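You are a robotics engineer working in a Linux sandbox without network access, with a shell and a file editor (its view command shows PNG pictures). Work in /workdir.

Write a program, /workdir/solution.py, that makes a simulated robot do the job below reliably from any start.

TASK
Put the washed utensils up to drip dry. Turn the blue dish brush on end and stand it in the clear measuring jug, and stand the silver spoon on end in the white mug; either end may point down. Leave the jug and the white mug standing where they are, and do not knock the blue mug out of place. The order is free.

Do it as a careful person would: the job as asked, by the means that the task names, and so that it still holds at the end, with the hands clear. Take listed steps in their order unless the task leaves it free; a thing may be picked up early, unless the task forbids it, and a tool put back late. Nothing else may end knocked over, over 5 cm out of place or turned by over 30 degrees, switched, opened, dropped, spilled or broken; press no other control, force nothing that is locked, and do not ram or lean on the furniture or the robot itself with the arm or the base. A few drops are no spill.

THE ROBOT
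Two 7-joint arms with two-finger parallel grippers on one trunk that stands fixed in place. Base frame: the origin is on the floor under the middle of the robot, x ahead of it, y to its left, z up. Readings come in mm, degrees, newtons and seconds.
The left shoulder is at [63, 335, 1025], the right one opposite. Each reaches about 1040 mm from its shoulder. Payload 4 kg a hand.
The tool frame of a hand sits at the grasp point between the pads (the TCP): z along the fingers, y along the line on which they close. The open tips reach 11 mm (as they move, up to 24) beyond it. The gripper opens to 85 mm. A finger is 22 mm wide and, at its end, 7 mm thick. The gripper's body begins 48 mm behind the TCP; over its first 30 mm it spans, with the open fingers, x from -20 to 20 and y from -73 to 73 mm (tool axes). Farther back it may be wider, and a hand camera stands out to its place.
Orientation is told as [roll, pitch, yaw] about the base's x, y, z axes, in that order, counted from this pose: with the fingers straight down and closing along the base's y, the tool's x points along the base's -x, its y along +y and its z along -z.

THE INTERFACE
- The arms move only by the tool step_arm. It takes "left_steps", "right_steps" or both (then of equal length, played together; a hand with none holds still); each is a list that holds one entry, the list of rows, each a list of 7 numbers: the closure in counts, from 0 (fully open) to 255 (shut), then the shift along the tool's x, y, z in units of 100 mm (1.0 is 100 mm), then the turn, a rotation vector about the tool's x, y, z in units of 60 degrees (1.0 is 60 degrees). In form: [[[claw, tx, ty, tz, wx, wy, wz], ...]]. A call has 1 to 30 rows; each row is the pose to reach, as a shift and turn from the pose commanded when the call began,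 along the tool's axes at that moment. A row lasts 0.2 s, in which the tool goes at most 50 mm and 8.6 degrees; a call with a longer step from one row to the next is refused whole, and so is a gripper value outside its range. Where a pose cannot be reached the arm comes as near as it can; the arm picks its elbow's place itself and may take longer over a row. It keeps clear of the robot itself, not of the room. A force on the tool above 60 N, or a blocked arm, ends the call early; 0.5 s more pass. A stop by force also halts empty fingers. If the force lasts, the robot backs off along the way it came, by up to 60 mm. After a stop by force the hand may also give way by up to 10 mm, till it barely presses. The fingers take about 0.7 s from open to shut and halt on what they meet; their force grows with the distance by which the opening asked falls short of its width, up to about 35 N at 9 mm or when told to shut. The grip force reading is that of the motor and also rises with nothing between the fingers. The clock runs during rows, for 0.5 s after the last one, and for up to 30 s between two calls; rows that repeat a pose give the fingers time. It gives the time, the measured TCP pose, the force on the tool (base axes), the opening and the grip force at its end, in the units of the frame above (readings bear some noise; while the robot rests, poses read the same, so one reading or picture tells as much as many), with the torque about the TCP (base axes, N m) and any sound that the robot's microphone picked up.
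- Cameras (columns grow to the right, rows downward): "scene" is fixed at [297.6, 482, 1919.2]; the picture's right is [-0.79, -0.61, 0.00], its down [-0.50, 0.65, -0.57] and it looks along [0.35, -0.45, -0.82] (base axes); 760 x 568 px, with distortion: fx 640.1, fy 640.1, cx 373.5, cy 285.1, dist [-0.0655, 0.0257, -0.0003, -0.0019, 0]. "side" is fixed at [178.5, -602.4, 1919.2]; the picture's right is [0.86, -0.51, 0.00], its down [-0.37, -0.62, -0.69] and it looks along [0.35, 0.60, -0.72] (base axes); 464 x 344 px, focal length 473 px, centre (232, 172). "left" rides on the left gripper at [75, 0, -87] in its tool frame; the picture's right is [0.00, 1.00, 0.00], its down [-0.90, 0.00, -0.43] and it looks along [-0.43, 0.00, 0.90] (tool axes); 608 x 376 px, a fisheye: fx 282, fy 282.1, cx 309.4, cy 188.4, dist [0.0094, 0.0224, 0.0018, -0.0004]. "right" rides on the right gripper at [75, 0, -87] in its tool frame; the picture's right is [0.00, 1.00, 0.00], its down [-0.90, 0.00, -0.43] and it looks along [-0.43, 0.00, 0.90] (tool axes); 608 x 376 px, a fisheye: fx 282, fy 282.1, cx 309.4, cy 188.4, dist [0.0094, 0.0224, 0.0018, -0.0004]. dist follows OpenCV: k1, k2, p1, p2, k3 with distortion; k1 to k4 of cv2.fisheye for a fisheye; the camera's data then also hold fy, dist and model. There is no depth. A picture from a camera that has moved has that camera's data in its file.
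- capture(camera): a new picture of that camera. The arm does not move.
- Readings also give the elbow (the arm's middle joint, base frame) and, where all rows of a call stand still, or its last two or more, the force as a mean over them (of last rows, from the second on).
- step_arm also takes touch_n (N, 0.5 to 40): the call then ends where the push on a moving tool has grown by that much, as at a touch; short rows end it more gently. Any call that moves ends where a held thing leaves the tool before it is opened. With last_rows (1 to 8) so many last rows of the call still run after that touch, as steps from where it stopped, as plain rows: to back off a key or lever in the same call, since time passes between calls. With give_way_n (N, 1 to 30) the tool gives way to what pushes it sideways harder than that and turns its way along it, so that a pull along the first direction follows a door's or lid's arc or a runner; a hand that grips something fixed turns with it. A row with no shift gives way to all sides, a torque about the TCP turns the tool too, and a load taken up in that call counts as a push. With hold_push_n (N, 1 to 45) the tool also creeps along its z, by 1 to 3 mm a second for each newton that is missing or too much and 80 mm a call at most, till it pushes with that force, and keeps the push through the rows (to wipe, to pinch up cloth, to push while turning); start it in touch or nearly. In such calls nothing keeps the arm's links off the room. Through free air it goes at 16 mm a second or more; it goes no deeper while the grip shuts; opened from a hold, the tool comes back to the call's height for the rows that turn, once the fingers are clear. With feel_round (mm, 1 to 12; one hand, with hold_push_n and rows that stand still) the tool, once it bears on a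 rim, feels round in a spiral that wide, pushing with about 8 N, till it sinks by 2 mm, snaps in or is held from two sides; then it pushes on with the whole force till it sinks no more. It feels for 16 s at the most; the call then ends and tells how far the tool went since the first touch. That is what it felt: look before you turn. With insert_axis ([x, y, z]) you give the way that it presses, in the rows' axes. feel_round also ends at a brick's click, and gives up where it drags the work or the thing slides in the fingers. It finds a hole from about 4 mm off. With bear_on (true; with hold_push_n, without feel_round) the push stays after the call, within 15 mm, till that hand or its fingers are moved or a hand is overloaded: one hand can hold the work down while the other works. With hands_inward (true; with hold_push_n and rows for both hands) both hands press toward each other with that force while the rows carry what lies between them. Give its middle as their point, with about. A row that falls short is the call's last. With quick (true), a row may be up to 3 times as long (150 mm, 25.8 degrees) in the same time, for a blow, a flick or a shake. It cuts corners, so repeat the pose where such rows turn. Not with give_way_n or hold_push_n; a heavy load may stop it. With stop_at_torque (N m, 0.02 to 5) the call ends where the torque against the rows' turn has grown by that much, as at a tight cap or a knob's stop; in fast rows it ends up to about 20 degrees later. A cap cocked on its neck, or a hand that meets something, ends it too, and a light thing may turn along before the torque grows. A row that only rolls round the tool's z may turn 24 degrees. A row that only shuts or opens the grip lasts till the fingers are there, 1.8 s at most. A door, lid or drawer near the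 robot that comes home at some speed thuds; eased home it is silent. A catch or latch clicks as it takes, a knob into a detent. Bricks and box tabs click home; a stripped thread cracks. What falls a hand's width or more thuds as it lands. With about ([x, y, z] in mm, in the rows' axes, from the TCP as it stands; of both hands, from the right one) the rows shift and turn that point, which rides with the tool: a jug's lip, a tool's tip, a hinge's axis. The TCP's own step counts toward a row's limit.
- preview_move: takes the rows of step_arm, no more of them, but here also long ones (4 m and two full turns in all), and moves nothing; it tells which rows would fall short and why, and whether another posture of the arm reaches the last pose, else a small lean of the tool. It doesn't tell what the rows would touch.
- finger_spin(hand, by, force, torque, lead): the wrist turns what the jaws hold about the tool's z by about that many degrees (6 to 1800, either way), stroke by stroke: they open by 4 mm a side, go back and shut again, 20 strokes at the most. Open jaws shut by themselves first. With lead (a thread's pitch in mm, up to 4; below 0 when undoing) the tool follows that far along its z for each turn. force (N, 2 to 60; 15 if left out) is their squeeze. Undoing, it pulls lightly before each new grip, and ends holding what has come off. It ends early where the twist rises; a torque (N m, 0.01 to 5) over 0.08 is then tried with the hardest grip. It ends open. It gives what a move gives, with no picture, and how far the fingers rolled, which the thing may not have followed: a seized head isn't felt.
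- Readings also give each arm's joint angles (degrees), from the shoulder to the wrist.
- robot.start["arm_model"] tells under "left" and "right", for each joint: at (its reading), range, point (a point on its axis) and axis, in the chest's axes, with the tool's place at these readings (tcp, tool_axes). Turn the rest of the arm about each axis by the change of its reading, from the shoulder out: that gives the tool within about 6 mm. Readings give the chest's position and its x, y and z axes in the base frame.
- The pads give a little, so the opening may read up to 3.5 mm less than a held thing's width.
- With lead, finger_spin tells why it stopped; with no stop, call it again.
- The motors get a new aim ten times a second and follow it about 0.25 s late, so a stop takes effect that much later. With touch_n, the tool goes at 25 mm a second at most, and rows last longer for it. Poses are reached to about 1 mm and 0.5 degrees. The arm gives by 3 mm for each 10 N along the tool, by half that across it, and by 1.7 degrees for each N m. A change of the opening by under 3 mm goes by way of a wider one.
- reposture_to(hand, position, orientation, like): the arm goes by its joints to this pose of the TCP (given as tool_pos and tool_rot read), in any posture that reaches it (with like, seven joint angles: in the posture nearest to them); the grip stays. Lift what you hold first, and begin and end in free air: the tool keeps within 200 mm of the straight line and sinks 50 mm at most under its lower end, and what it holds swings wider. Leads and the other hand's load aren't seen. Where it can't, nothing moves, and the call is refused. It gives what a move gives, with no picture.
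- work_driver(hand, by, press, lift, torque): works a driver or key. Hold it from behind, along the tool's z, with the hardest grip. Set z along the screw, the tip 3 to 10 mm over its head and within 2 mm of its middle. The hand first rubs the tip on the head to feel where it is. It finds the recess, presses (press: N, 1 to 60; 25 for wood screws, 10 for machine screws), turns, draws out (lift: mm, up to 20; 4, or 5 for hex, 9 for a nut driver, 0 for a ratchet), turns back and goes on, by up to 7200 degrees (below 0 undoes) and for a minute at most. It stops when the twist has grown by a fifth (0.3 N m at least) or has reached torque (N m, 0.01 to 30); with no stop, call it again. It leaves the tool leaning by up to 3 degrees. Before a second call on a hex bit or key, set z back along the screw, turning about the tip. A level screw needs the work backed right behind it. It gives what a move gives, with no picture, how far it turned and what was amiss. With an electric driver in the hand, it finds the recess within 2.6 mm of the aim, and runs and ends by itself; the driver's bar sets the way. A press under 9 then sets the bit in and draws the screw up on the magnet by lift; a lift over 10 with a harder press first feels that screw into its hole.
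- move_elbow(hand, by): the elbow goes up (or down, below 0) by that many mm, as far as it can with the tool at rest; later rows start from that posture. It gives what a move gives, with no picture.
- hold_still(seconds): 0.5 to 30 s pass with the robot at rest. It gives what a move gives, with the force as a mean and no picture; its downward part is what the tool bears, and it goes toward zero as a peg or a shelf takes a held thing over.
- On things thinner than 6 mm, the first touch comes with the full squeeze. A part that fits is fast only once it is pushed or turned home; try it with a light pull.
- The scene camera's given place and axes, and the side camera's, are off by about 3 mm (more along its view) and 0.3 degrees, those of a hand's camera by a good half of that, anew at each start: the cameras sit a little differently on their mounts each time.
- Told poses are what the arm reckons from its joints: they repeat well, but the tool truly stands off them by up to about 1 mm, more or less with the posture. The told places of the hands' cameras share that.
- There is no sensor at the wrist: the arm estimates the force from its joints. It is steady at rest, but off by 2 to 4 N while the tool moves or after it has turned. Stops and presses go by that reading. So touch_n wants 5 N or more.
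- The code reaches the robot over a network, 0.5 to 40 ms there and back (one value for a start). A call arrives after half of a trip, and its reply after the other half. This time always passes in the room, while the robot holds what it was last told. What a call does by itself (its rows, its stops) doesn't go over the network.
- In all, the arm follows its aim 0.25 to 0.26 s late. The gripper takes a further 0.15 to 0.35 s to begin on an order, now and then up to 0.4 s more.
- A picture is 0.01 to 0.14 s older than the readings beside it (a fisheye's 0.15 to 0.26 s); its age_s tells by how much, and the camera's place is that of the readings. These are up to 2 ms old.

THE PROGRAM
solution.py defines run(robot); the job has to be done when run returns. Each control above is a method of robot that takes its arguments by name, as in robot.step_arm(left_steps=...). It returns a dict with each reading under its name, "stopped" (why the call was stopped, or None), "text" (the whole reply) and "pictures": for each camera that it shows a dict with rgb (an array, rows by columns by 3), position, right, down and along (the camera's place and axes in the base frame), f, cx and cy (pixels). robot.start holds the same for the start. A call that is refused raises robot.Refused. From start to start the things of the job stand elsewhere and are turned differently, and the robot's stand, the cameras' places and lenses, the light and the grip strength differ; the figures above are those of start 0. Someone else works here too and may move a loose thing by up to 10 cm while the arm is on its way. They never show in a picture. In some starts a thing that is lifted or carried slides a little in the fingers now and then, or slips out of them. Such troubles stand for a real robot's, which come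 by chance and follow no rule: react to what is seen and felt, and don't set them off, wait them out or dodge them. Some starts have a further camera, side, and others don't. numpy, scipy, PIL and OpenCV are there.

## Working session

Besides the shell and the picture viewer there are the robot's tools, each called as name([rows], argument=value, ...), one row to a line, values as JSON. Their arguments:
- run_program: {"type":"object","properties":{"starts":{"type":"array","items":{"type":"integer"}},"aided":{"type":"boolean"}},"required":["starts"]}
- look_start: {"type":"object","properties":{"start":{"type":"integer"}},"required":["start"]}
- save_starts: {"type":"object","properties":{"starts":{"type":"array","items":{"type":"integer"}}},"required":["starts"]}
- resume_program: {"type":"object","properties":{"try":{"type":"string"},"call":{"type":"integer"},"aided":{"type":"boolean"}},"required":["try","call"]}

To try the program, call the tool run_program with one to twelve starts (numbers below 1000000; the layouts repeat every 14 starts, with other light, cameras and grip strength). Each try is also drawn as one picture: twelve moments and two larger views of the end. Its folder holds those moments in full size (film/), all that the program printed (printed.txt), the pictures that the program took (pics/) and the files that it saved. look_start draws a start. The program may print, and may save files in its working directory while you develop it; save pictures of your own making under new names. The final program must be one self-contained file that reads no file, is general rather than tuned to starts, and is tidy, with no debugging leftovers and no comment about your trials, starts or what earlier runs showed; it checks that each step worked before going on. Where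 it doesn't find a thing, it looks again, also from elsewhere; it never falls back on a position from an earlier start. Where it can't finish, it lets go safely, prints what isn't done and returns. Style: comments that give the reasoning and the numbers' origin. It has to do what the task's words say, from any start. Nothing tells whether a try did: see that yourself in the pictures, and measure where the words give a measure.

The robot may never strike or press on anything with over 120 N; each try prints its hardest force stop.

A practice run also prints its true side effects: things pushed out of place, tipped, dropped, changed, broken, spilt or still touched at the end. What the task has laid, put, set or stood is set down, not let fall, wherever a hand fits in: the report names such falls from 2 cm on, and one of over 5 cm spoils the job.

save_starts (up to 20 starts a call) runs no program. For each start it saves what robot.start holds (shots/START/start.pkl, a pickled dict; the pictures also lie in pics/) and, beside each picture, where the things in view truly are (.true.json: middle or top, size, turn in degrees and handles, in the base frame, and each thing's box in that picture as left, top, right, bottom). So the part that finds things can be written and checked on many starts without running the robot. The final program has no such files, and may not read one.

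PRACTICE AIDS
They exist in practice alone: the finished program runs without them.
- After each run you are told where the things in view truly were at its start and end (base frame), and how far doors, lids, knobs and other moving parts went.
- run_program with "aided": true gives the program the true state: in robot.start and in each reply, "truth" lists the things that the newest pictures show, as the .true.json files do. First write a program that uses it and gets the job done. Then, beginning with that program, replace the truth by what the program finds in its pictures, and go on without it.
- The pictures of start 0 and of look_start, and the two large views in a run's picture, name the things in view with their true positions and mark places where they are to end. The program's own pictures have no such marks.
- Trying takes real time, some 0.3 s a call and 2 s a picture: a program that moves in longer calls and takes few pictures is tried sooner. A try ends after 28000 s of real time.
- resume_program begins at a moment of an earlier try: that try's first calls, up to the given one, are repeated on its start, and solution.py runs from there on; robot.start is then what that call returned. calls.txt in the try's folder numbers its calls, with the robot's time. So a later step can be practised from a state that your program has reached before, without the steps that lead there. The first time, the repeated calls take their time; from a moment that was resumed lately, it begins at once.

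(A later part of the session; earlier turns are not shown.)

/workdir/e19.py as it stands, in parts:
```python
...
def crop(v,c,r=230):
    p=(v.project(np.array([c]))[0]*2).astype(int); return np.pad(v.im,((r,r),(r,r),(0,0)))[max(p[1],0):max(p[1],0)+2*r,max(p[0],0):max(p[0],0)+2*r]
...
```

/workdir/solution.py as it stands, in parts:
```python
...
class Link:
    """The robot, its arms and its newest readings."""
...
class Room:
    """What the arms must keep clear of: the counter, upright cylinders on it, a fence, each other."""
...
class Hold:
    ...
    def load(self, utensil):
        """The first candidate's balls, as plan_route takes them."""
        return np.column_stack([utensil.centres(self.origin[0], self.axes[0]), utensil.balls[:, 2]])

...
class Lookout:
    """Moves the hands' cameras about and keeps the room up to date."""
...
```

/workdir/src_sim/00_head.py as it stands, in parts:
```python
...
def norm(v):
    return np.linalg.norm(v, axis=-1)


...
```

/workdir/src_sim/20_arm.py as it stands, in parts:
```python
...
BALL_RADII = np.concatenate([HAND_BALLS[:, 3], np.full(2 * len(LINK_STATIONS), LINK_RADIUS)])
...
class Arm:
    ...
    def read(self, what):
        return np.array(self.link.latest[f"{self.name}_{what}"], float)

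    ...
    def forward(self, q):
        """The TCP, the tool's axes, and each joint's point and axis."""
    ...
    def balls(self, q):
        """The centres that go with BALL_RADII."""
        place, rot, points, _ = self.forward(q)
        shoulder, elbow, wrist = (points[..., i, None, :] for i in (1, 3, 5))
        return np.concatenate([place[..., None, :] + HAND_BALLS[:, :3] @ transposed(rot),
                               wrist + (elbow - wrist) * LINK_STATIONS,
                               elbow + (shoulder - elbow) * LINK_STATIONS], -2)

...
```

run_program(starts=[212,213,214,215,216,217,218,219,220,221,222,223])

```text
start 212: the program ran to its end; ended at 509 s after 258 calls; force stops 0; side effects: none; picture: runs/032_start212/film.png
truly, at the start (base frame, mm): dish brush middle [648.0, 58.0, 930.0], turned -82.0 degrees; measuring jug middle [859.0, -160.0, 982.0], turned -104.0 degrees; spoon middle [538.0, -262.0, 919.0], turned 88.0 degrees; mug middle [522.0, 68.0, 957.0], turned 54.0 degrees; mug middle [533.0, 224.0, 957.0], turned -90.0 degrees
truly, at the end (base frame, mm): dish brush middle [997.0, -152.0, 1034.0], turned -171.0 degrees; measuring jug middle [956.0, -171.0, 982.0], turned -103.0 degrees; spoon middle [537.0, 47.0, 993.0], turned 161.0 degrees; mug middle [522.0, 68.0, 957.0], turned 54.0 degrees; mug middle [533.0, 224.0, 957.0], turned -90.0 degrees
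truly, parts that move: kettle lid turns from 0 (shut) to 82 (open) degrees: -0 at the start, -0 to -0 on the way, -0 at the end; kettle switch turns from 0 (shut) to 14 (open) degrees: 0 at the start, 0 to 0 on the way, 0 at the end; tap spout turns from 0 (shut) to 60 (open) degrees: 0 at the start, 0 to 0 on the way, 0 at the end; top sink unit drawer slides from 0 (shut) to 475 (open) mm: 0 at the start, 0 to 0 on the way, 0 at the end; second sink unit drawer slides from 0 (shut) to 475 (open) mm: 0 at the start, 0 to 0 on the way, 0 at the end
Setback: the dish brush slipped out of the fingers
Setback: the spoon slipped out of the fingers
Setback: the spoon slipped out of the fingers
Setback: the spoon slipped out of the fingers
Done: the dish brush stands in the measuring jug.
Done: the spoon stands in the white mug.

start 213: the program ran to its end; ended at 262 s after 131 calls; force stops 0; side effects: none; picture: runs/032_start213/film.png
truly, at the start (base frame, mm): dish brush middle [616.0, -120.0, 930.0], turned -90.0 degrees; measuring jug middle [946.0, -172.0, 982.0], turned -64.0 degrees; spoon middle [541.0, -235.0, 919.0], turned 88.0 degrees; mug middle [519.0, 133.0, 957.0], turned -102.0 degrees; mug middle [561.0, 300.0, 957.0], turned 10.0 degrees
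truly, at the end (base frame, mm): dish brush middle [975.0, -143.0, 1034.0], turned -157.0 degrees; measuring jug middle [946.0, -171.0, 982.0], turned -64.0 degrees; spoon middle [550.0, 150.0, 992.0], turned -180.0 degrees; mug middle [519.0, 133.0, 957.0], turned -102.0 degrees; mug middle [561.0, 300.0, 957.0], turned 10.0 degrees
truly, parts that move: kettle lid turns from 0 (shut) to 82 (open) degrees: -0 at the start, -0 to -0 on the way, -0 at the end; kettle switch turns from 0 (shut) to 14 (open) degrees: 0 at the start, 0 to 0 on the way, 0 at the end; tap spout turns from 0 (shut) to 60 (open) degrees: 0 at the start, 0 to 0 on the way, 0 at the end; top sink unit drawer slides from 0 (shut) to 475 (open) mm: 0 at the start, 0 to 0 on the way, 0 at the end; second sink unit drawer slides from 0 (shut) to 475 (open) mm: 0 at the start, 0 to 0 on the way, 0 at the end
Done: the dish brush stands in the measuring jug.
Done: the spoon stands in the white mug.

start 214: the program ran to its end; ended at 270 s after 135 calls; force stops 0; side effects: none; picture: runs/032_start214/film.png
truly, at the start (base frame, mm): dish brush middle [662.0, -77.0, 930.0], turned -93.0 degrees; measuring jug middle [859.0, -78.0, 982.0], turned 160.0 degrees; spoon middle [548.0, -177.0, 919.0], turned 98.0 degrees; mug middle [552.0, 60.0, 957.0], turned -60.0 degrees; mug middle [612.0, 283.0, 957.0], turned -107.0 degrees
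truly, at the end (base frame, mm): dish brush middle [913.0, -97.0, 1032.0], turned 152.0 degrees; measuring jug middle [859.0, -79.0, 982.0], turned 160.0 degrees; spoon middle [569.0, 70.0, 993.0], turned 164.0 degrees; mug middle [552.0, 60.0, 957.0], turned -60.0 degrees; mug middle [612.0, 283.0, 957.0], turned -107.0 degrees
truly, parts that move: kettle lid turns from 0 (shut) to 82 (open) degrees: -0 at the start, -0 to -0 on the way, -0 at the end; kettle switch turns from 0 (shut) to 14 (open) degrees: 0 at the start, 0 to 0 on the way, 0 at the end; top sink unit drawer slides from 0 (shut) to 475 (open) mm: 0 at the start, 0 to 0 on the way, 0 at the end; second sink unit drawer slides from 0 (shut) to 475 (open) mm: 0 at the start, 0 to 0 on the way, 0 at the end; tap spout turns from 0 (shut) to 60 (open) degrees: 0 at the start, 0 to 0 on the way, 0 at the end
Done: the dish brush stands in the measuring jug.
Done: the spoon stands in the white mug.

start 215: the program ran to its end; ended at 401 s after 202 calls; force stops 0; side effects: none; picture: runs/032_start215/film.png
truly, at the start (base frame, mm): dish brush middle [646.0, -9.0, 930.0], turned 91.0 degrees; measuring jug middle [805.0, -11.0, 982.0], turned 75.0 degrees; spoon middle [539.0, -107.0, 919.0], turned 77.0 degrees; mug middle [520.0, 81.0, 957.0], turned 160.0 degrees; mug middle [562.0, 345.0, 957.0], turned 4.0 degrees
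truly, at the end (base frame, mm): dish brush middle [837.0, -37.0, 1034.0], turned 160.0 degrees; measuring jug middle [805.0, -11.0, 982.0], turned 75.0 degrees; spoon middle [563.0, 66.0, 993.0], turned 159.0 degrees; mug middle [520.0, 81.0, 957.0], turned 160.0 degrees; mug middle [562.0, 345.0, 957.0], turned 4.0 degrees
truly, parts that move: kettle lid turns from 0 (shut) to 82 (open) degrees: -0 at the start, -0 to -0 on the way, -0 at the end; kettle switch turns from 0 (shut) to 14 (open) degrees: 0 at the start, 0 to 0 on the way, 0 at the end; top sink unit drawer slides from 0 (shut) to 475 (open) mm: 0 at the start, 0 to 0 on the way, 0 at the end; second sink unit drawer slides from 0 (shut) to 475 (open) mm: 0 at the start, 0 to 0 on the way, 0 at the end; tap spout turns from 0 (shut) to 60 (open) degrees: 0 at the start, 0 to 0 on the way, 0 at the end
Setback: the dish brush slipped out of the fingers
Setback: the dish brush slipped out of the fingers
Setback: the spoon slipped out of the fingers
Done: the dish brush stands in the measuring jug.
Done: the spoon stands in the white mug.

start 216: the program ran to its end; ended at 311 s after 150 calls; force stops 0; side effects: none; picture: runs/032_start216/film.png
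truly, at the start (base frame, mm): dish brush middle [680.0, -39.0, 930.0], turned -90.0 degrees; measuring jug middle [861.0, -175.0, 982.0], turned -106.0 degrees; spoon middle [528.0, -68.0, 919.0], turned 111.0 degrees; mug middle [546.0, 128.0, 957.0], turned 168.0 degrees; mug middle [581.0, 265.0, 957.0], turned -46.0 degrees
truly, at the end (base frame, mm): dish brush middle [879.0, -118.0, 1034.0], turned -106.0 degrees; measuring jug middle [861.0, -175.0, 982.0], turned -106.0 degrees; spoon middle [600.0, 129.0, 1003.0], turned -178.0 degrees; mug middle [546.0, 128.0, 957.0], turned 168.0 degrees; mug middle [581.0, 265.0, 957.0], turned -46.0 degrees
truly, parts that move: kettle lid turns from 0 (shut) to 82 (open) degrees: -0 at the start, -0 to -0 on the way, -0 at the end; kettle switch turns from 0 (shut) to 14 (open) degrees: 0 at the start, 0 to 0 on the way, 0 at the end; tap spout turns from 0 (shut) to 60 (open) degrees: 0 at the start, 0 to 0 on the way, 0 at the end; top sink unit drawer slides from 0 (shut) to 475 (open) mm: 0 at the start, 0 to 0 on the way, 0 at the end; second sink unit drawer slides from 0 (shut) to 475 (open) mm: 0 at the start, 0 to 0 on the way, 0 at the end
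Setback: the dish brush is no longer where it was
Done: the dish brush stands in the measuring jug.
Done: the spoon stands in the white mug.

start 217: the program ran to its end; ended at 266 s after 134 calls; force stops 0; side effects: none; picture: runs/032_start217/film.png
truly, at the start (base frame, mm): dish brush middle [641.0, -120.0, 930.0], turned -90.0 degrees; measuring jug middle [983.0, -173.0, 982.0], turned -72.0 degrees; spoon middle [516.0, -198.0, 919.0], turned 85.0 degrees; mug middle [558.0, 133.0, 957.0], turned 27.0 degrees; mug middle [580.0, 257.0, 957.0], turned -9.0 degrees
truly, at the end (base frame, mm): dish brush middle [1015.0, -148.0, 1034.0], turned -163.0 degrees; measuring jug middle [984.0, -173.0, 982.0], turned -72.0 degrees; spoon middle [569.0, 123.0, 992.0], turned 178.0 degrees; mug middle [558.0, 133.0, 957.0], turned 27.0 degrees; mug middle [580.0, 257.0, 957.0], turned -9.0 degrees
truly, parts that move: kettle lid turns from 0 (shut) to 82 (open) degrees: -0 at the start, -0 to -0 on the way, -0 at the end; kettle switch turns from 0 (shut) to 14 (open) degrees: 0 at the start, 0 to 0 on the way, 0 at the end; tap spout turns from 0 (shut) to 60 (open) degrees: 0 at the start, 0 to 0 on the way, 0 at the end; top sink unit drawer slides from 0 (shut) to 475 (open) mm: 0 at the start, 0 to 0 on the way, 0 at the end; second sink unit drawer slides from 0 (shut) to 475 (open) mm: 0 at the start, 0 to 0 on the way, 0 at the end
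Done: the dish brush stands in the measuring jug.
Done: the spoon stands in the white mug.

start 218: the program ran to its end; ended at 50 s after 42 calls; force stops 0; side effects: none; picture: runs/032_start218/film.png
truly, at the start (base frame, mm): dish brush middle [754.0, -107.0, 930.0], turned -13.0 degrees; measuring jug middle [835.0, 29.0, 982.0], turned 180.0 degrees; spoon middle [534.0, -125.0, 919.0], turned -124.0 degrees; mug middle [517.0, 179.0, 957.0], turned -72.0 degrees; mug middle [567.0, 360.0, 957.0], turned 4.0 degrees
truly, at the end (base frame, mm): dish brush middle [754.0, -107.0, 930.0], turned -13.0 degrees; measuring jug middle [835.0, 29.0, 982.0], turned 180.0 degrees; spoon middle [534.0, -125.0, 919.0], turned -124.0 degrees; mug middle [517.0, 179.0, 957.0], turned -72.0 degrees; mug middle [567.0, 360.0, 957.0], turned 4.0 degrees
Setback: the arm fell short
Setback: the arm fell short
Setback: the arm fell short
Setback: the arm fell short
Setback: the arm fell short
Setback: the arm fell short
Setback: the arm fell short
Setback: the arm fell short
Setback: the arm fell short
Setback: the arm fell short
Setback: the arm fell short
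Setback: the arm fell short
Setback: the arm fell short
Setback: the arm fell short
Setback: the arm fell short
Setback: the arm fell short
Setback: the arm fell short
Setback: the arm fell short
Setback: the arm fell short
Setback: the arm fell short
Setback: the arm fell short
Setback: the arm fell short
Setback: the arm fell short
Setback: the arm fell short
The arms could not be parked: the arm fell short
Not done: the dish brush is not seen standing in the measuring jug.
Not done: the spoon is not seen standing in the white mug.

start 219: the program ran to its end; ended at 270 s after 150 calls; force stops 0; side effects: none; picture: runs/032_start219/film.png
truly, at the start (base frame, mm): dish brush middle [567.0, 377.0, 930.0], turned 177.0 degrees; measuring jug middle [695.0, 723.0, 982.0], turned 171.0 degrees; spoon middle [635.0, 202.0, 919.0], turned 12.0 degrees; mug middle [456.0, 256.0, 957.0], turned 69.0 degrees; mug middle [308.0, 318.0, 957.0], turned 153.0 degrees; kettle lid middle [355.0, 591.0, 1125.0], turned to -0.0 degrees (shut 0.0, open 82.0); kettle switch middle [407.0, 493.0, 948.0], turned to 0.0 degrees (shut 0.0, open 14.0); kettle middle [383.0, 590.0, 1024.0], turned 0.0 degrees; kettle base middle [352.0, 590.0, 921.0], turned 0.0 degrees
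truly, at the end (base frame, mm): dish brush middle [743.0, 738.0, 1034.0], turned -143.0 degrees; measuring jug middle [695.0, 723.0, 982.0], turned 171.0 degrees; spoon middle [447.0, 266.0, 992.0], turned -80.0 degrees; mug middle [456.0, 256.0, 957.0], turned 69.0 degrees; mug middle [308.0, 318.0, 957.0], turned 153.0 degrees; kettle lid middle [355.0, 591.0, 1125.0], turned to -0.0 degrees (shut 0.0, open 82.0); kettle middle [383.0, 590.0, 1024.0], turned 0.0 degrees; kettle switch middle [407.0, 493.0, 948.0], turned to 0.0 degrees (shut 0.0, open 14.0); kettle base middle [352.0, 590.0, 921.0], turned 0.0 degrees
truly, parts that move: kettle lid turns from 0 (shut) to 82 (open) degrees: -0 at the start, -0 to -0 on the way, -0 at the end; kettle switch turns from 0 (shut) to 14 (open) degrees: 0 at the start, 0 to 0 on the way, 0 at the end; tap spout turns from 0 (shut) to 60 (open) degrees: 0 at the start, 0 to 0 on the way, 0 at the end; top sink unit drawer slides from 0 (shut) to 475 (open) mm: 0 at the start, 0 to 0 on the way, 0 at the end; second sink unit drawer slides from 0 (shut) to 475 (open) mm: 0 at the start, 0 to 0 on the way, 0 at the end
Setback: the measuring jug is not to be seen
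Done: the dish brush stands in the measuring jug.
Done: the spoon stands in the white mug.

start 220: the program ran to its end; ended at 296 s after 137 calls; force stops 0; side effects: none; picture: runs/032_start220/film.png
truly, at the start (base frame, mm): dish brush middle [612.0, -20.0, 930.0], turned -90.0 degrees; measuring jug middle [957.0, -76.0, 982.0], turned 148.0 degrees; spoon middle [519.0, -42.0, 919.0], turned 113.0 degrees; mug middle [541.0, 220.0, 957.0], turned 18.0 degrees; mug middle [535.0, 389.0, 957.0], turned -167.0 degrees
truly, at the end (base frame, mm): dish brush middle [1007.0, -76.0, 1034.0], turned -171.0 degrees; measuring jug middle [957.0, -76.0, 982.0], turned 148.0 degrees; spoon middle [550.0, 218.0, 993.0], turned -177.0 degrees; mug middle [541.0, 220.0, 957.0], turned 18.0 degrees; mug middle [535.0, 389.0, 957.0], turned -167.0 degrees
truly, parts that move: kettle lid turns from 0 (shut) to 82 (open) degrees: -0 at the start, -0 to -0 on the way, -0 at the end; kettle switch turns from 0 (shut) to 14 (open) degrees: 0 at the start, 0 to 0 on the way, 0 at the end; tap spout turns from 0 (shut) to 60 (open) degrees: 0 at the start, 0 to 0 on the way, 0 at the end; top sink unit drawer slides from 0 (shut) to 475 (open) mm: 0 at the start, 0 to 0 on the way, 0 at the end; second sink unit drawer slides from 0 (shut) to 475 (open) mm: 0 at the start, 0 to 0 on the way, 0 at the end; tap lever turns from 0 (shut) to 40 (open) degrees: -0 at the start, -0 to -0 on the way, -0 at the end
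Done: the dish brush stands in the measuring jug.
Done: the spoon stands in the white mug.

start 221: the program ran to its end; ended at 296 s after 149 calls; force stops 0; side effects: none; picture: runs/032_start221/film.png
truly, at the start (base frame, mm): dish brush middle [680.0, -28.0, 930.0], turned -90.0 degrees; measuring jug middle [793.0, -76.0, 982.0], turned 96.0 degrees; spoon middle [609.0, -129.0, 919.0], turned -83.0 degrees; mug middle [537.0, 153.0, 957.0], turned -72.0 degrees; mug middle [614.0, 313.0, 957.0], turned 130.0 degrees
truly, at the end (base frame, mm): dish brush middle [831.0, -99.0, 1033.0], turned 177.0 degrees; measuring jug middle [794.0, -76.0, 982.0], turned 96.0 degrees; spoon middle [555.0, 183.0, 993.0], turned -149.0 degrees; mug middle [537.0, 153.0, 957.0], turned -72.0 degrees; mug middle [614.0, 313.0, 957.0], turned 130.0 degrees
truly, parts that move: kettle lid turns from 0 (shut) to 82 (open) degrees: -0 at the start, -0 to -0 on the way, -0 at the end; kettle switch turns from 0 (shut) to 14 (open) degrees: 0 at the start, 0 to 0 on the way, 0 at the end; tap spout turns from 0 (shut) to 60 (open) degrees: 0 at the start, 0 to 0 on the way, 0 at the end; top sink unit drawer slides from 0 (shut) to 475 (open) mm: 0 at the start, 0 to 0 on the way, 0 at the end; second sink unit drawer slides from 0 (shut) to 475 (open) mm: 0 at the start, 0 to 0 on the way, 0 at the end
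Setback: the spoon is no longer where it was
Done: the dish brush stands in the measuring jug.
Done: the spoon stands in the white mug.

start 222: the program ran to its end; ended at 264 s after 133 calls; force stops 0; side effects: none; picture: runs/032_start222/film.png
truly, at the start (base frame, mm): dish brush middle [686.0, -133.0, 931.0], turned 112.0 degrees; measuring jug middle [891.0, -164.0, 982.0], turned -17.0 degrees; spoon middle [535.0, -92.0, 919.0], turned -108.0 degrees; mug middle [543.0, 110.0, 957.0], turned -60.0 degrees; mug middle [618.0, 315.0, 957.0], turned 150.0 degrees
truly, at the end (base frame, mm): dish brush middle [904.0, -182.0, 1033.0], turned 136.0 degrees; measuring jug middle [891.0, -163.0, 982.0], turned -17.0 degrees; spoon middle [558.0, 137.0, 993.0], turned -158.0 degrees; mug middle [543.0, 110.0, 957.0], turned -60.0 degrees; mug middle [618.0, 315.0, 957.0], turned 150.0 degrees
truly, parts that move: kettle lid turns from 0 (shut) to 82 (open) degrees: -0 at the start, -0 to -0 on the way, -0 at the end; kettle switch turns from 0 (shut) to 14 (open) degrees: 0 at the start, 0 to 0 on the way, 0 at the end; tap spout turns from 0 (shut) to 60 (open) degrees: 0 at the start, 0 to 0 on the way, 0 at the end; top sink unit drawer slides from 0 (shut) to 475 (open) mm: 0 at the start, 0 to 0 on the way, 0 at the end; tap lever turns from 0 (shut) to 40 (open) degrees: -0 at the start, -0 to -0 on the way, -0 at the end; second sink unit drawer slides from 0 (shut) to 475 (open) mm: 0 at the start, 0 to 0 on the way, 0 at the end
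Done: the dish brush stands in the measuring jug.
Done: the spoon stands in the white mug.

start 223: the program ran to its end; ended at 283 s after 136 calls; force stops 0; side effects: none; picture: runs/032_start223/film.png
truly, at the start (base frame, mm): dish brush middle [680.0, 22.0, 930.0], turned -90.0 degrees; measuring jug middle [932.0, -105.0, 982.0], turned -154.0 degrees; spoon middle [544.0, -34.0, 919.0], turned 69.0 degrees; mug middle [581.0, 186.0, 957.0], turned -175.0 degrees; mug middle [627.0, 393.0, 957.0], turned -70.0 degrees
truly, at the end (base frame, mm): dish brush middle [908.0, -84.0, 1027.0], turned -18.0 degrees; measuring jug middle [932.0, -105.0, 982.0], turned -154.0 degrees; spoon middle [626.0, 191.0, 993.0], turned -174.0 degrees; mug middle [581.0, 186.0, 957.0], turned -175.0 degrees; mug middle [627.0, 393.0, 957.0], turned -70.0 degrees
truly, parts that move: kettle lid turns from 0 (shut) to 82 (open) degrees: -0 at the start, -0 to -0 on the way, -0 at the end; kettle switch turns from 0 (shut) to 14 (open) degrees: 0 at the start, 0 to 0 on the way, 0 at the end; tap spout turns from 0 (shut) to 60 (open) degrees: 0 at the start, 0 to 0 on the way, 0 at the end; tap lever turns from 0 (shut) to 40 (open) degrees: -0 at the start, -0 to -0 on the way, -0 at the end; top sink unit drawer slides from 0 (shut) to 475 (open) mm: 0 at the start, 0 to 0 on the way, 0 at the end; second sink unit drawer slides from 0 (shut) to 475 (open) mm: 0 at the start, 0 to 0 on the way, 0 at the end
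Done: the dish brush stands in the measuring jug.
Done: the spoon stands in the white mug.
```

```bash
cd /workdir; ls runs/032_start218 runs/032_start218/pics | head -40; cut -c1-420 runs/032_start218/calls.txt | head -50; cat v/simA.txt v/simB.txt | awk '{print $1}' | sort | uniq -c; grep -h -E "FAIL|UNPARKED|GAP" v/simA.txt v/simB.txt
```

```text
runs/032_start218:
calls.txt
film
film.png
pics
printed.txt
solution.py

runs/032_start218/pics:
000_left.json
000_left.png
000_right.json
000_right.png
000_scene.json
000_scene.png
000_side.json
000_side.png
008_left.json
008_left.png
009_right.json
009_right.png
012_left.json
012_left.png
016_left.json
016_left.png
021_right.json
021_right.png
1 3.3 s step_arm
2 6.2 s step_arm
3 9.7 s step_arm
4 12.8 s step_arm
5 13.8 s hold_still
6 13.8 s capture
7 13.8 s capture
8 15.9 s step_arm
9 16.9 s hold_still
10 16.9 s capture
11 18.9 s step_arm
12 19.9 s hold_still
13 19.9 s capture
14 21.4 s step_arm
15 26.1 s step_arm
16 27.1 s hold_still
17 27.1 s capture
18 29.2 s step_arm
19 30.1 s step_arm
20 31.0 s step_arm
21 31.8 s step_arm
22 32.7 s step_arm
23 33.6 s step_arm
24 34.4 s step_arm
25 35.3 s step_arm
26 36.2 s step_arm
27 37.1 s step_arm
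28 37.9 s step_arm
29 38.8 s step_arm
30 39.7 s step_arm
31 40.5 s step_arm
32 41.5 s step_arm
33 42.4 s step_arm
34 43.2 s step_arm
35 44.1 s step_arm
36 45.0 s step_arm
37 45.9 s step_arm
38 46.8 s step_arm
39 47.7 s step_arm
40 48.6 s step_arm
41 49.5 s step_arm
42 50.4 s step_arm
     67 ok
```

View /workdir/runs/032_start218/film.png

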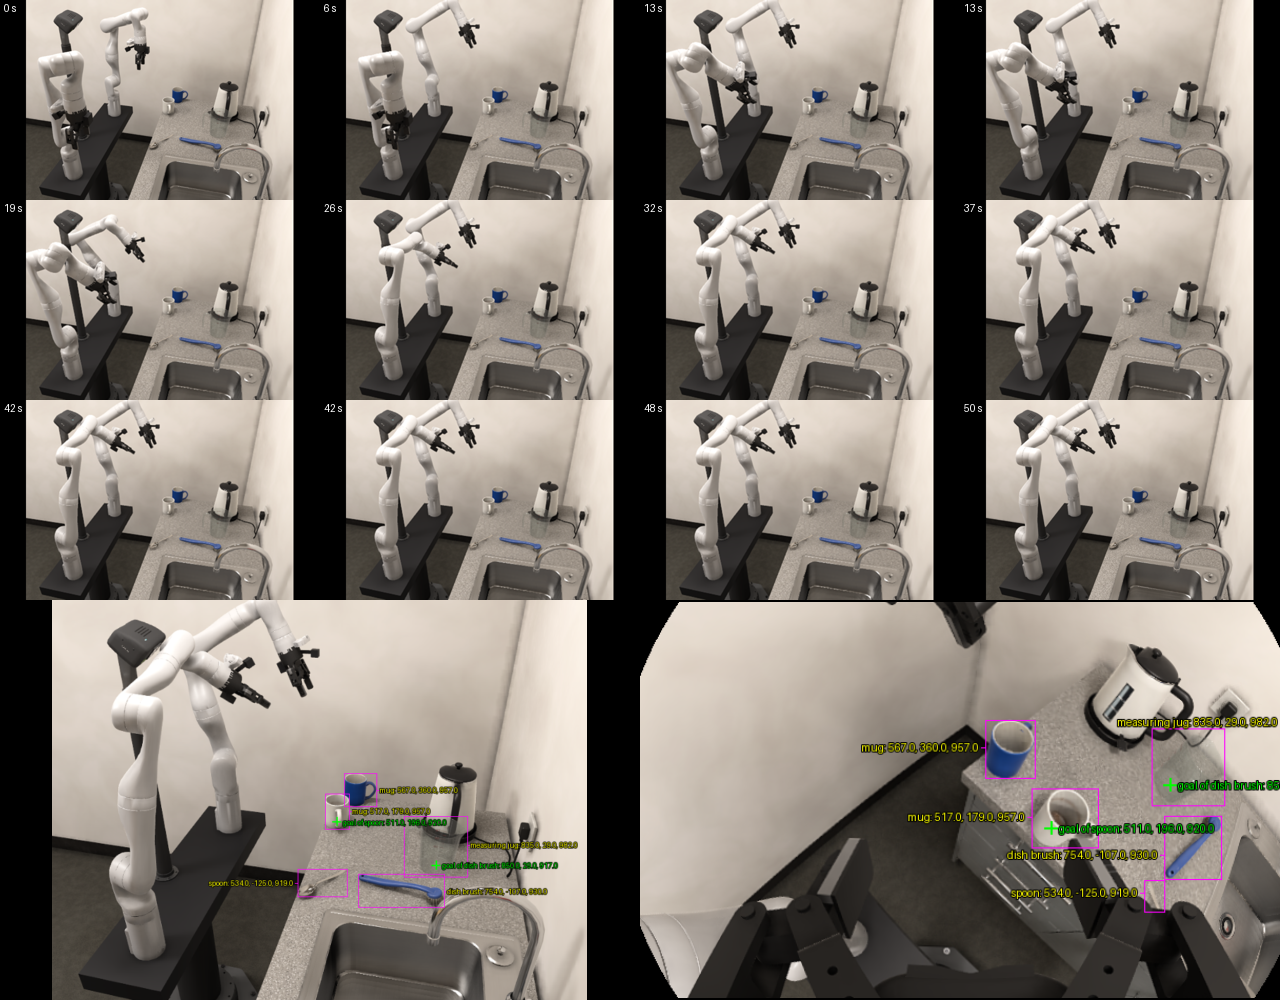

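```bash
cd /workdir; cp solution.py sol_032.py; rm -rf src_032; cp -r src src_032; cat src/*.py > solution.py; cat >> solution.py <<'E'


def run(robot):
    import pickle
    link = Link(robot)
    lookout = Lookout(link, Room(link)) if 'scene' in robot.start['pictures'] else None
    print([k for k in robot.start], list(robot.start['pictures']))
    print(robot.start['text'][:1500])
E
python3 - <<'E'
import pickle
s=pickle.load(open('/workdir/shots/8/start.pkl','rb'))
print(s.keys()); print(s['arm_model']); print(s['text'][:3000])
E
```

```text
dict_keys(['stopped', 'text', 'time', 'left_tool_pos', 'left_tool_rot', 'left_contact_force', 'left_wrist_torque', 'left_gripper_width', 'left_finger_force', 'left_joint angles', 'left_elbow', 'right_tool_pos', 'right_tool_rot', 'right_contact_force', 'right_wrist_torque', 'right_gripper_width', 'right_finger_force', 'right_joint angles', 'right_elbow', 'chest position', 'chest axes', 'pictures', 'arm_model'])
{'left': {'at': [31.25, 7.85, -2.93, 60.94, 0.43, 111.22, 146.06], 'range': [[-175.0, 175.0], [-126.0, 126.0], [-175.0, 175.0], [2.0, 145.0], [-175.0, 175.0], [-117.0, 117.0], [-175.0, 175.0]], 'point': [[60.0, 330.0, -128.4], [62.8, 334.6, 0.0], [90.7, 325.1, 208.4], [111.7, 305.0, 416.9], [269.2, 191.0, 492.3], [350.9, 135.7, 530.7], [350.8, 135.5, 363.2]], 'axis': [[0.0, 0.0, -1.0], [0.5188, 0.8549, 0.0], [0.1168, -0.0709, 0.9906], [0.5614, 0.8275, -0.007], [0.7728, -0.5213, 0.3619], [0.5592, 0.829, 0.0], [-0.0001, 0.0, -1.0]], 'slides': [False, False, False, False, False, False, False], 'tcp': [350.8, 135.5, 221.2], 'tool_axes': [[-1.0, 0.001, 0.0001], [0.001, 1.0, 0.0], [-0.0001, 0.0, -1.0]]}, 'right': {'at': [29.86, 7.4, -4.11, 61.49, 0.72, 111.12, 146.33], 'range': [[-175.0, 175.0], [-126.0, 126.0], [-175.0, 175.0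], [2.0, 145.0], [-175.0, 175.0], [-117.0, 117.0], [-175.0, 175.0]], 'point': [[60.0, -330.0, -128.4], [62.7, -334.7, 0.0], [89.4, -326.7, 208.6], [109.3, -307.9, 417.3], [267.4, -194.7, 492.5], [349.5, -139.7, 530.7], [349.7, -139.8, 363.2]], 'axis': [[0.0, 0.0, 1.0], [-0.4979, 0.8672, 0.0], [-0.1117, -0.0641, -0.9917], [-0.5582, 0.8297, 0.0092], [-0.7758, -0.5179, -0.3605], [-0.5545, 0.8322, -0.0024], [-0.0016, 0.0019, 1.0]], 'slides': [False, False, False, False, False, False, False], 'tcp': [349.9, -140.1, 221.2], 'tool_axes': [[-1.0, -0.0001, -0.0016], [-0.0001, 1.0, -0.0019], [0.0016, -0.0019, -1.0]]}}
time: 0.0
left_tool_pos: [350.9, 135.4, 1245.9]
left_tool_rot: [0.0, 0.0, -0.1]
left_contact_force: [0.0, 0.0, 0.0]
left_wrist_torque: [0.0, 0.0, 0.0]
left_gripper_width: 85.2
left_finger_force: 0.0
left_joint angles: [31.2, 7.9, -2.9, 60.9, 0.4, 111.2, 146.1]
left_elbow: [112.0, 305.1, 1442.0]
right_tool_pos: [349.6, -140.2, 1246.1]
right_tool_rot: [-0.1, -0.1, 0.0]
right_contact_force: [0.0, 0.0, 0.0]
right_wrist_torque: [0.0, 0.0, 0.0]
right_gripper_width: 85.2
right_finger_force: 0.1
right_joint angles: [29.9, 7.4, -4.1, 61.5, 0.7, 111.1, 146.3]
right_elbow: [109.2, -308.0, 1442.0]
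chest position: [0.0, 0.0, 1024.9]
chest axes: [[1.0, -0.0004, 0.0], [0.0004, 1.0, 0.0], [0.0, 0.0, 1.0]]
```

resume_program(try="032_start218", call=19)

```text
start 218: the program ran to its end; ended at 30 s after 0 calls; force stops 0; side effects: none; picture: runs/033_start218/film.png
truly, at the start (base frame, mm): dish brush middle [754.0, -107.0, 930.0], turned -13.0 degrees; measuring jug middle [835.0, 29.0, 982.0], turned 180.0 degrees; spoon middle [534.0, -125.0, 919.0], turned -124.0 degrees; mug middle [517.0, 179.0, 957.0], turned -72.0 degrees; mug middle [567.0, 360.0, 957.0], turned 4.0 degrees
truly, at the end (base frame, mm): dish brush middle [754.0, -107.0, 930.0], turned -13.0 degrees; measuring jug middle [835.0, 29.0, 982.0], turned 180.0 degrees; spoon middle [534.0, -125.0, 919.0], turned -124.0 degrees; mug middle [517.0, 179.0, 957.0], turned -72.0 degrees; mug middle [567.0, 360.0, 957.0], turned 4.0 degrees
['stopped', 'text', 'time', 'left_tool_pos', 'left_tool_rot', 'left_contact_force', 'left_wrist_torque', 'left_gripper_width', 'left_finger_force', 'left_joint angles', 'left_elbow', 'right_tool_pos', 'right_tool_rot', 'right_contact_force', 'right_wrist_torque', 'right_gripper_width', 'right_finger_force', 'right_joint angles', 'right_elbow', 'right hand out of reach, approached as far as the arm can', "right joints allow a turn about the tool's z of", 'chest position', 'chest axes', 'pictures', 'arm_model'] []
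time: 30.1
left_tool_pos: [362.8, 382.1, 1314.0]
left_tool_rot: [2.0, 25.7, -179.9]
left_contact_force: [-7.4, -5.5, 4.8]
left_wrist_torque: [0.73, -0.63, 0.58]
left_gripper_width: 85.2
left_finger_force: 0.1
left_joint angles: [-11.7, -12.9, 5.5, 72.8, -8.2, 95.8, 15.1]
left_elbow: [-33.0, 316.1, 1434.9]
right_tool_pos: [249.0, 222.8, 1317.0]
right_tool_rot: [8.8, 49.8, -128.1]
right_contact_force: [2.8, -4.5, -0.7]
right_wrist_torque: [0.92, 0.26, 0.46]
right_gripper_width: 85.2
right_finger_force: 0.0
right_joint angles: [69.6, 14.9, -28.4, 61.6, 48.0, 74.8, -47.5]
right_elbow: [102.1, -233.2, 1432.1]
right hand out of reach, approached as far as the arm can: row 1 (row 1: the arm would meet the robot's body; short by 41.0 mm and 1.0 degrees)
right joints allow a turn about the tool's z of: [20.0, -230.0]
chest position: [0.0, 0.1, 1024.9]
chest axes: [[1.0, 0.0, 0.0], [0.0, 1.0, 0.0], [0.0, 0.0, 1.0]]
```

```bash
cd /workdir; python3 - <<'E'
from PIL import Image
ims=[Image.open('runs/032_start218/pics/000_%s.png'%n).convert('RGB') for n in ('scene','side')]
W=Image.new('RGB',(1240,568)); W.paste(ims[0],(0,0)); W.paste(ims[1],(770,0)); W.save('v/head0.png')
E
ls runs/032_start218/film; cat src/25_view.py
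```

```text
00_0s.png
01_6s.png
02_13s.png
03_13s.png
04_19s.png
05_26s.png
06_32s.png
07_37s.png
08_42s.png
09_42s.png
10_48s.png
11_50s.png
# ---------------------------------------------------------------- pictures

def blur(image, sigma):
    return cv2.GaussianBlur(image, (0, 0), sigma)


def look_up(image, pixels):
    """An image's values at pixels; 0 off the picture."""
    count = pixels.size // 2
    table = np.resize(pixels, (count // 1024 + 1, 1024, 2))     # OpenCV takes at most 32766 rows or columns
    values = cv2.remap(image, table, None, cv2.INTER_LINEAR).reshape((-1,) + image.shape[2:])
    return values[:count].reshape(pixels.shape[:-1] + image.shape[2:])


class View:
    """A picture, its lens, and the part of it that the robot doesn't hide."""

    def __init__(self, link, camera, picture):
        self.camera = camera
        self.eye = np.array(picture["position"], float)
        self.axes = np.array([picture["right"], picture["down"], picture["along"]], float)
        self.focal = np.array([picture["f"], picture.get("fy", picture["f"])])
        self.centre = np.array([picture["cx"], picture["cy"]])
        self.fisheye = picture.get("model") == "fisheye"
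        self.dist = np.array(picture.get("dist", np.zeros(5)), float)
        # Logarithms turn light and colour cast into offsets, which differences cancel; 8 tames the grain in black.
        self.log = np.log(np.asarray(picture["rgb"], np.float32) + 8)
        self.grey = self.log.mean(-1)
        self.soft = blur(self.grey, 2.5)
        self.clear = np.ones(self.grey.shape, np.float32)
        if self.fisheye:
            rows, columns = np.indices(self.grey.shape)
            self.clear[np.hypot(columns - self.centre[0], rows - self.centre[1]) > 1.1 * self.focal[0]] = 0
        for arm in link.arms:
            self._hide(arm)

    def _hide(self, arm):
        place, rot = arm.pose
        reach = np.interp(arm.opening, [18, 52, FULL_OPENING], [TIP_REACH, 20.5, 11.5])
        pad = arm.opening / 2
        for side in (1, -1):
            for box in ((-12, 12), (pad, pad + 10), (-28, reach + 1)), ((-21, 21), (pad + 1, 75), (-78, reach - 38)):
                self._cover(place + np.array(np.meshgrid(*box)).reshape(3, -1).T * [1, side, 1] @ rot.T)
        if arm.name == self.camera:
            self._cover(place + np.array(np.meshgrid((0, 38), (-45, 45), (-78, -69))).reshape(3, -1).T @ rot.T)
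            return
        for centre, radius in zip(arm.balls(arm.joints)[FINGER_BALLS:], BALL_RADII[FINGER_BALLS:]):
            self._cover(centre + (radius + 6) * unit(np.cross(RING @ self.axes, centre - self.eye)))

    def without(self, solids):
        """This view with blue things hidden, and these convex sets of points."""
        view = copy(self)
        view.blue, view.edges, view.glint = self.blue, self.edges, self.glint
        view.clear = self.clear * (blur(self.blue, 3) < 0.05)
        for points in solids:
            view._cover(points)
        return view

    def _cover(self, points):
        pixels = self.project(points)
        pixels = pixels[pixels[:, 0] > -1000]
        if len(pixels) > 2:
            cv2.fillConvexPoly(self.clear, cv2.convexHull(pixels.round().astype(np.int32)), 0)

    @cached_property
    def colour(self):
        """The picture with its cast taken out; most of a kitchen is grey."""
        colour = self.log - self.grey[..., None]
        return colour - np.median(colour[(self.clear > 0) & (self.grey >= np.median(self.grey))], 0)

    @cached_property
    def blue(self):
        """0 to 1; blue plastic and glaze reflect at least 1.5 times as much blue as red."""
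        return np.clip((blur(self.colour[..., 2] - self.colour[..., 0], 0.7) - 0.12) / 0.3, 0, 1) * self.clear

    @cached_property
    def tint(self):
        """About 1 through the jug, whose plastic lets 2 % more green pass than red and blue.

        The weights cancel a change from warm to cool light. Black is too grainy to tell, and blue would count too.
        """
        tint = blur(self.colour @ np.float32([-0.7, 1, -0.3]), 1.2) / 0.022
        telling = (blur(self.grey, 1.2) > np.log(60)) & (blur(self.blue, 2) < 0.04)
        return np.clip(tint, -0.4, 1.3) * telling * self.clear

    @cached_property
    def edges(self):
        """How well the picture runs along one direction at each pixel, as a vector at twice its angle.

        It is blind to which side is the brighter, as chrome needs, and speckle runs every way and averages out.
        """
        down, right = np.gradient(blur(self.grey, 0.6))
        tensor = blur(np.stack([down * down - right * right, -2 * down * right, down * down + right * right], -1), 1.3)
        grain = np.median(tensor[..., 2][self.clear > 0])
        return tensor[..., :2] / (tensor[..., 2:] + grain) * self.clear[..., None]

    @cached_property
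    def unlined(self):
        """1 where no edge runs."""
        return self.clear * (norm(blur(self.edges, 2.5)) < 0.4)

    @cached_property
    def glint(self):
        """Contrast of a few pixels' size that runs in more than one direction, as in a spoon's bowl."""
        down, right = np.gradient(blur(self.grey, 1.2))
        a, b, c = (blur(product, 2.5) for product in (down * down, down * right, right * right))
        least = (a + c) / 2 - np.hypot((a - c) / 2, b)
        return least / (least + 4 * np.median(least[self.clear > 0])) * self.clear

    def along(self, lines):
        """For each piece of polylines: how well the picture runs along it, from -1 to 1."""
        pixels = self.project(lines)
        right, down = np.moveaxis(np.diff(pixels, axis=-2), -1, 0)
        edges = look_up(self.edges, (pixels[..., 1:, :] + pixels[..., :-1, :]) / 2)
        fit = edges[..., 0] * (right * right - down * down) + edges[..., 1] * 2 * right * down
        return fit / (right * right + down * down + 1)

    def project(self, points):
        """The pixels of points; far off the picture for those beyond the lens model's range."""
        x, y, z = np.moveaxis(((points - self.eye) @ self.axes.T).astype(np.float32), -1, 0)
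        k = self.dist.tolist()
        if self.fisheye:
            radius = np.hypot(x, y) + 1e-6
            angle = np.arctan2(radius, z)
            square = angle * angle
            gain = angle * (1 + square * (k[0] + square * (k[1] + square * (k[2] + square * k[3])))) / radius
            x, y, outside = x * gain, y * gain, angle > 1.6
        else:
            x, y = x / np.maximum(z, 1), y / np.maximum(z, 1)
            square = x * x + y * y
            gain = 1 + square * (k[0] + square * (k[1] + square * k[4]))
            x, y, outside = (x * gain + 2 * k[2] * x * y + k[3] * (square + 2 * x * x),
                             y * gain + k[2] * (square + 2 * y * y) + 2 * k[3] * x * y, square > 1.5)
        pixels = (np.stack([x, y], -1) * self.focal + self.centre).astype(np.float32)
        pixels[outside] = -2000
        return pixels

    def sample(self, image, points):
        return look_up(image, self.project(points))
```

View /workdir/v/head0.png

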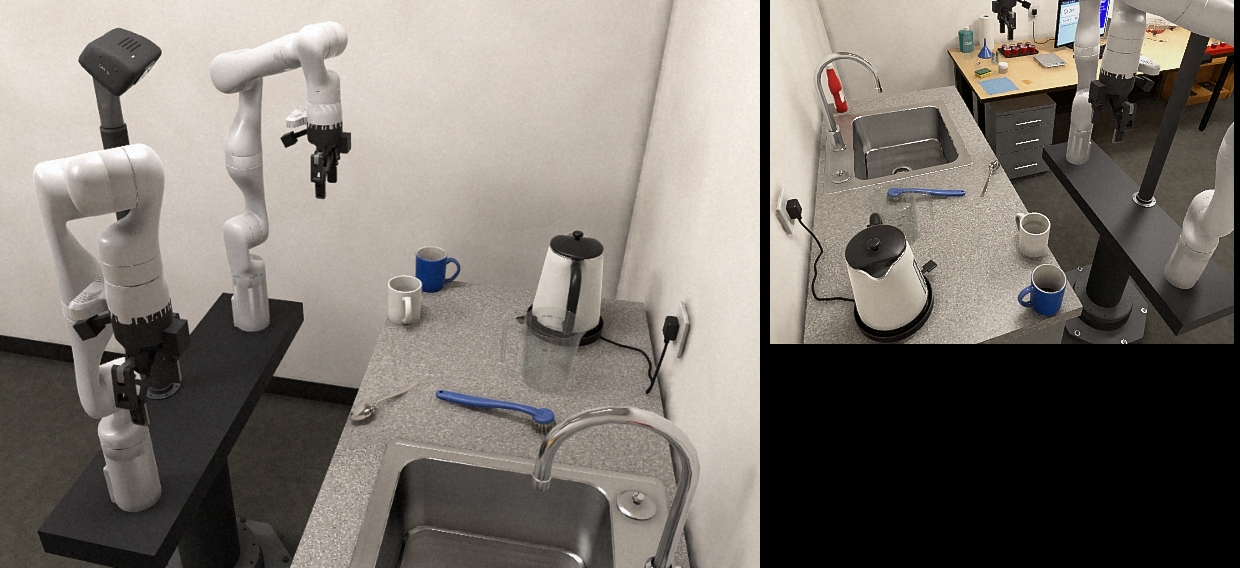

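```bash
cd /workdir; cat > t20.py <<'E'
import json,numpy as np,cv2
def ray(f,px):
    c=json.load(open(f)); K=np.array([[c['f'],0,c['cx']],[0,c.get('fy',c['f']),c['cy']],[0,0,1]])
    u=cv2.undistortPoints(np.array(px,float).reshape(-1,1,2),K,np.array(c.get('dist',[0]*5),float))[:,0]
    d=u[:,:1]*np.array(c['right'])+u[:,1:]*np.array(c['down'])+np.array(c['along']); e=np.array(c['position'])
    t=-e[1]/d[:,1]; return (e+t[:,None]*d).round(), (t/c['f']).round(2)
print(*ray('runs/032_start218/pics/000_scene.json',[[120,58],[78,60],[161,52],[120,28],[120,92],[113,130],[100,130],[128,130],[163,385]]),sep='\n')
print(*ray('runs/032_start218/pics/000_side.json',[[1144-770,200],[1197-770,40]]),sep='\n')
E
python3 t20.py; cat runs/032_start218/pics/000_scene.json; python3 - <<'E'
from PIL import Image
im=Image.open('/workdir/runs/032_start218/pics/000_scene.png').convert('RGB').crop((50,10,200,160)).resize((600,600),Image.LANCZOS)
im2=Image.open('/workdir/runs/032_start218/film/11_50s.png').convert('RGB'); print(im2.size)
W=Image.new('RGB',(600+im2.size[0],600)); W.paste(im,(0,0)); W.paste(im2,(600,0)); W.save('/workdir/v/head1.png')
E
```

```text
[[ -13.    0. 1548.]
 [-105.    0. 1541.]
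 [  74.    0. 1563.]
 [  -3.    0. 1604.]
 [ -26.    0. 1482.]
 [ -56.    0. 1403.]
 [ -86.    0. 1402.]
 [ -22.    0. 1406.]
 [ -50.    0.  758.]]
[1.88 1.91 1.84 1.83 1.93 1.99 2.   1.98 2.44]
[[ -45.    0.  750.]
 [ -40.    0. 1360.]]
[3.87 2.79]
{"position": [758.5, -1245.4, 1863.1], "right": [0.9758, 0.2187, 0.0], "down": [0.111, -0.4953, -0.8616], "along": [-0.1884, 0.8407, -0.5076], "f": 721.0, "cx": 373.5, "cy": 285.1, "fy": 721.0, "dist": [-0.0655, 0.0257, -0.0003, -0.0019, 0], "model": "radial", "age_s": 0.079}(640, 400)
```

View /workdir/v/head1.png

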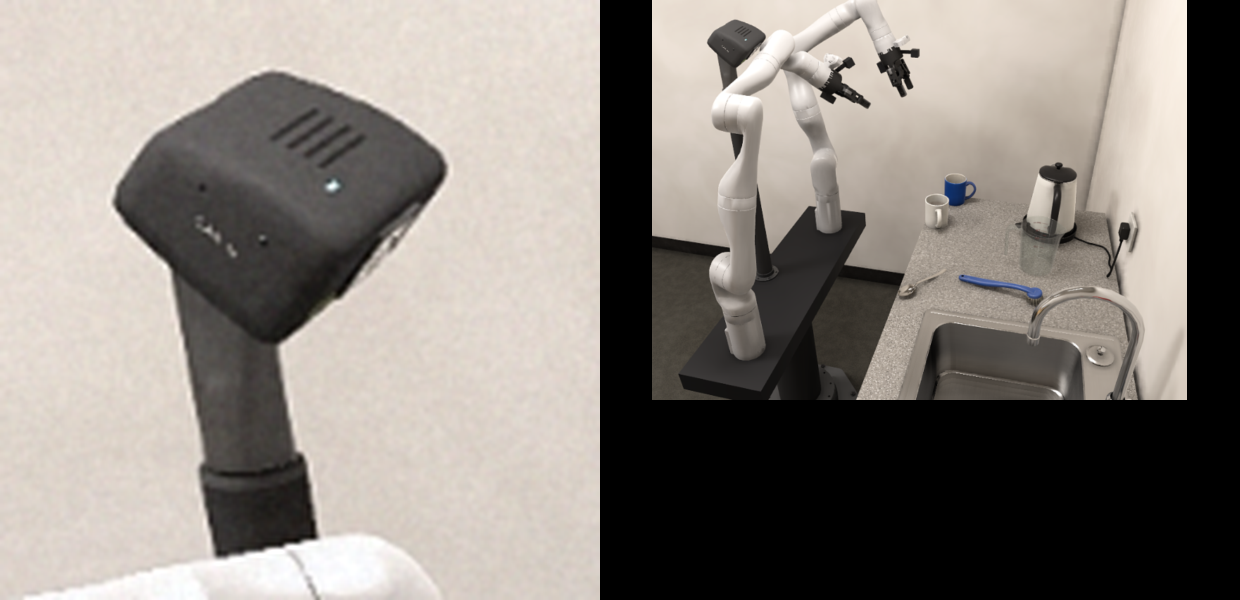

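```bash
cd /workdir; cat > t21.py <<'E'
import pickle,glob,types,os
for f in sorted(glob.glob('src/*.py')): exec(compile(open(f).read(),f,'exec'))
st=pickle.load(open('shots/8/start.pkl','rb')); link=Link(types.SimpleNamespace(start=st)); L,R=link.arms
q=np.radians([69.6, 14.9, -28.4, 61.6, 48.0, 74.8, -47.5]); c=R.balls(q)
print(R.forward(q)[2].round()); print((norm(c-[-13,0,1548])-BALL_RADII).round()); print((norm(c[:,:2]-[-50,0])-BALL_RADII).round())
ql=np.radians([-11.7, -12.9, 5.5, 72.8, -8.2, 95.8, 15.1]); cl=L.balls(ql)
print('arm-arm',(norm(c[:,None]-cl)-BALL_RADII-BALL_RADII[:,None]).min())
for n in range(14):
    s=pickle.load(open('shots/%d/start.pkl'%n,'rb')); print(n,s['chest position'],s['chest axes'][0],s['pictures']['scene']['position'])
out=[]
for f in sorted(glob.glob('runs/*/data.pkl')):
    try: D=pickle.load(open(f,'rb'))
    except Exception: continue
    if not isinstance(D,list): continue
    for d in D:
        if not isinstance(d,dict) or 'latest' not in d: continue
        for a in link.arms:
            c=a.balls(np.radians(d['latest'][a.name+'_joint angles']))
            out.append(((norm(c-[-13,0,1548])-BALL_RADII).min(),(norm(c[:,:2]-[-50,0])-BALL_RADII).min(),f[5:-9],d['tag']))
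    del D
out.sort(); print(len(out)); print([(round(a),round(b),c,d) for a,b,c,d in out[:25]])
out.sort(key=lambda r:r[1]); print([(round(a),round(b),c,d) for a,b,c,d in out[:10]])
E
timeout 560 python3 t21.py
```

```text
[[  60. -330.  897.]
 [  65. -332. 1025.]
 [  90. -283. 1228.]
 [ 102. -234. 1432.]
 [  78.  -34. 1487.]
 [  68.   68. 1515.]
 [ 166.  152. 1408.]]
[409. 409. 372. 371. 330. 328. 302. 251. 202. 153. 109.  61. 309. 254.
 253. 282.  59.  49.  75. 121. 175. 233. 233. 287. 351. 421. 496. 572.]
[370. 363. 341. 331. 310. 295. 278. 237. 199. 160. 126.  87. 320. 270.
 264. 242.  84.  73.  90. 127. 174. 227. 227. 240. 254. 268. 283. 299.]
arm-arm 105.5943023929423
0 [0.1, 0.2, 1024.8] [1.0, -0.0004, 0.0] [ 297.6  482.  1919.2]
1 [-0.1, 0.0, 1024.7] [1.0, -0.0004, 0.0] [ 584.4 -517.7 1796.7]
2 [-0.1, -0.0, 1024.8] [1.0, -0.0004, 0.0] [ 709.1 -639.4 1742.8]
3 [0.1, -0.2, 1024.9] [1.0, -0.0004, 0.0] [ 756.9  592.8 1810.6]
4 [-0.1, 0.0, 1024.8] [1.0, -0.0004, 0.0] [ 779.9  603.5 1768.2]
5 [-0.1, -0.1, 1024.9] [1.0, -0.0004, 0.0] [ 960.7 -263.2 1804.9]
6 [-0.1, -0.0, 1024.5] [1.0, -0.0004, 0.0] [ 747.9  716.6 1628.6]
7 [0.1, 0.0, 1024.7] [1.0, -0.0004, 0.0] [ 757.3  664.8 1725.2]
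8 [0.0, 0.0, 1024.9] [1.0, -0.0004, 0.0] [ 685.2 -510.1 1764.2]
9 [0.0, -0.1, 1024.8] [1.0, 0.0, 0.0] [1130.3  -12.7 1940.1]
10 [0.0, -0.0, 1025.0] [1.0, -0.0004, 0.0] [ 801.9  749.5 1784.6]
11 [-0.0, 0.1, 1024.7] [1.0, -0.0004, 0.0] [ 535.2 -518.  1734.2]
12 [-0.0, -0.0, 1024.9] [1.0, -0.0004, 0.0] [ 606.  -532.3 1765. ]
13 [0.1, -0.1, 1024.8] [1.0, -0.0004, 0.0] [ 605.3 -575.  1667.8]
3526
[(153, 48, '024_start72', 'measure_hold'), (161, 91, '024_start46', 'measure_hold'), (162, 68, '020_start44', 'line_up'), (163, 87, '024_start61', 'lower'), (164, 50, '024_start72', 'lower'), (164, 46, '024_start71', 'measure_hold'), (165, 152, '025_start79', 'stands'), (166, 43, '023_start63', 'line_up'), (166, 42, '025_start73', 'measure_hold'), (167, 47, '025_start77', 'measure_hold'), (168, 105, '024_start79', 'locate'), (168, 100, '024_start79', 'locate'), (168, 106, '024_start79', 'locate'), (169, 99, '024_start79', 'locate'), (169, 101, '024_start79', 'locate'), (169, 98, '024_start79', 'locate'), (169, 104, '024_start79', 'locate'), (169, 105, '024_start79', 'locate'), (169, 97, '024_start79', 'locate'), (169, 104, '024_start79', 'locate'), (169, 106, '024_start79', 'locate'), (169, 101, '024_start79', 'locate'), (169, 96, '024_start79', 'locate'), (169, 96, '024_start79', 'locate'), (169, 97, '024_start79', 'locate')]
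[(166, 42, '025_start73', 'measure_hold'), (166, 43, '023_start63', 'line_up'), (224, 44, '023_start62', 'line_up'), (184, 46, '025_start74', 'measure_hold'), (219, 46, '023_start62', 'line_up'), (164, 46, '024_start71', 'measure_hold'), (167, 47, '025_start77', 'measure_hold'), (221, 47, '014_start24', 'hover0 spoon'), (217, 47, '025_start46', 'lower'), (215, 47, '025_start73', 'lower')]
```

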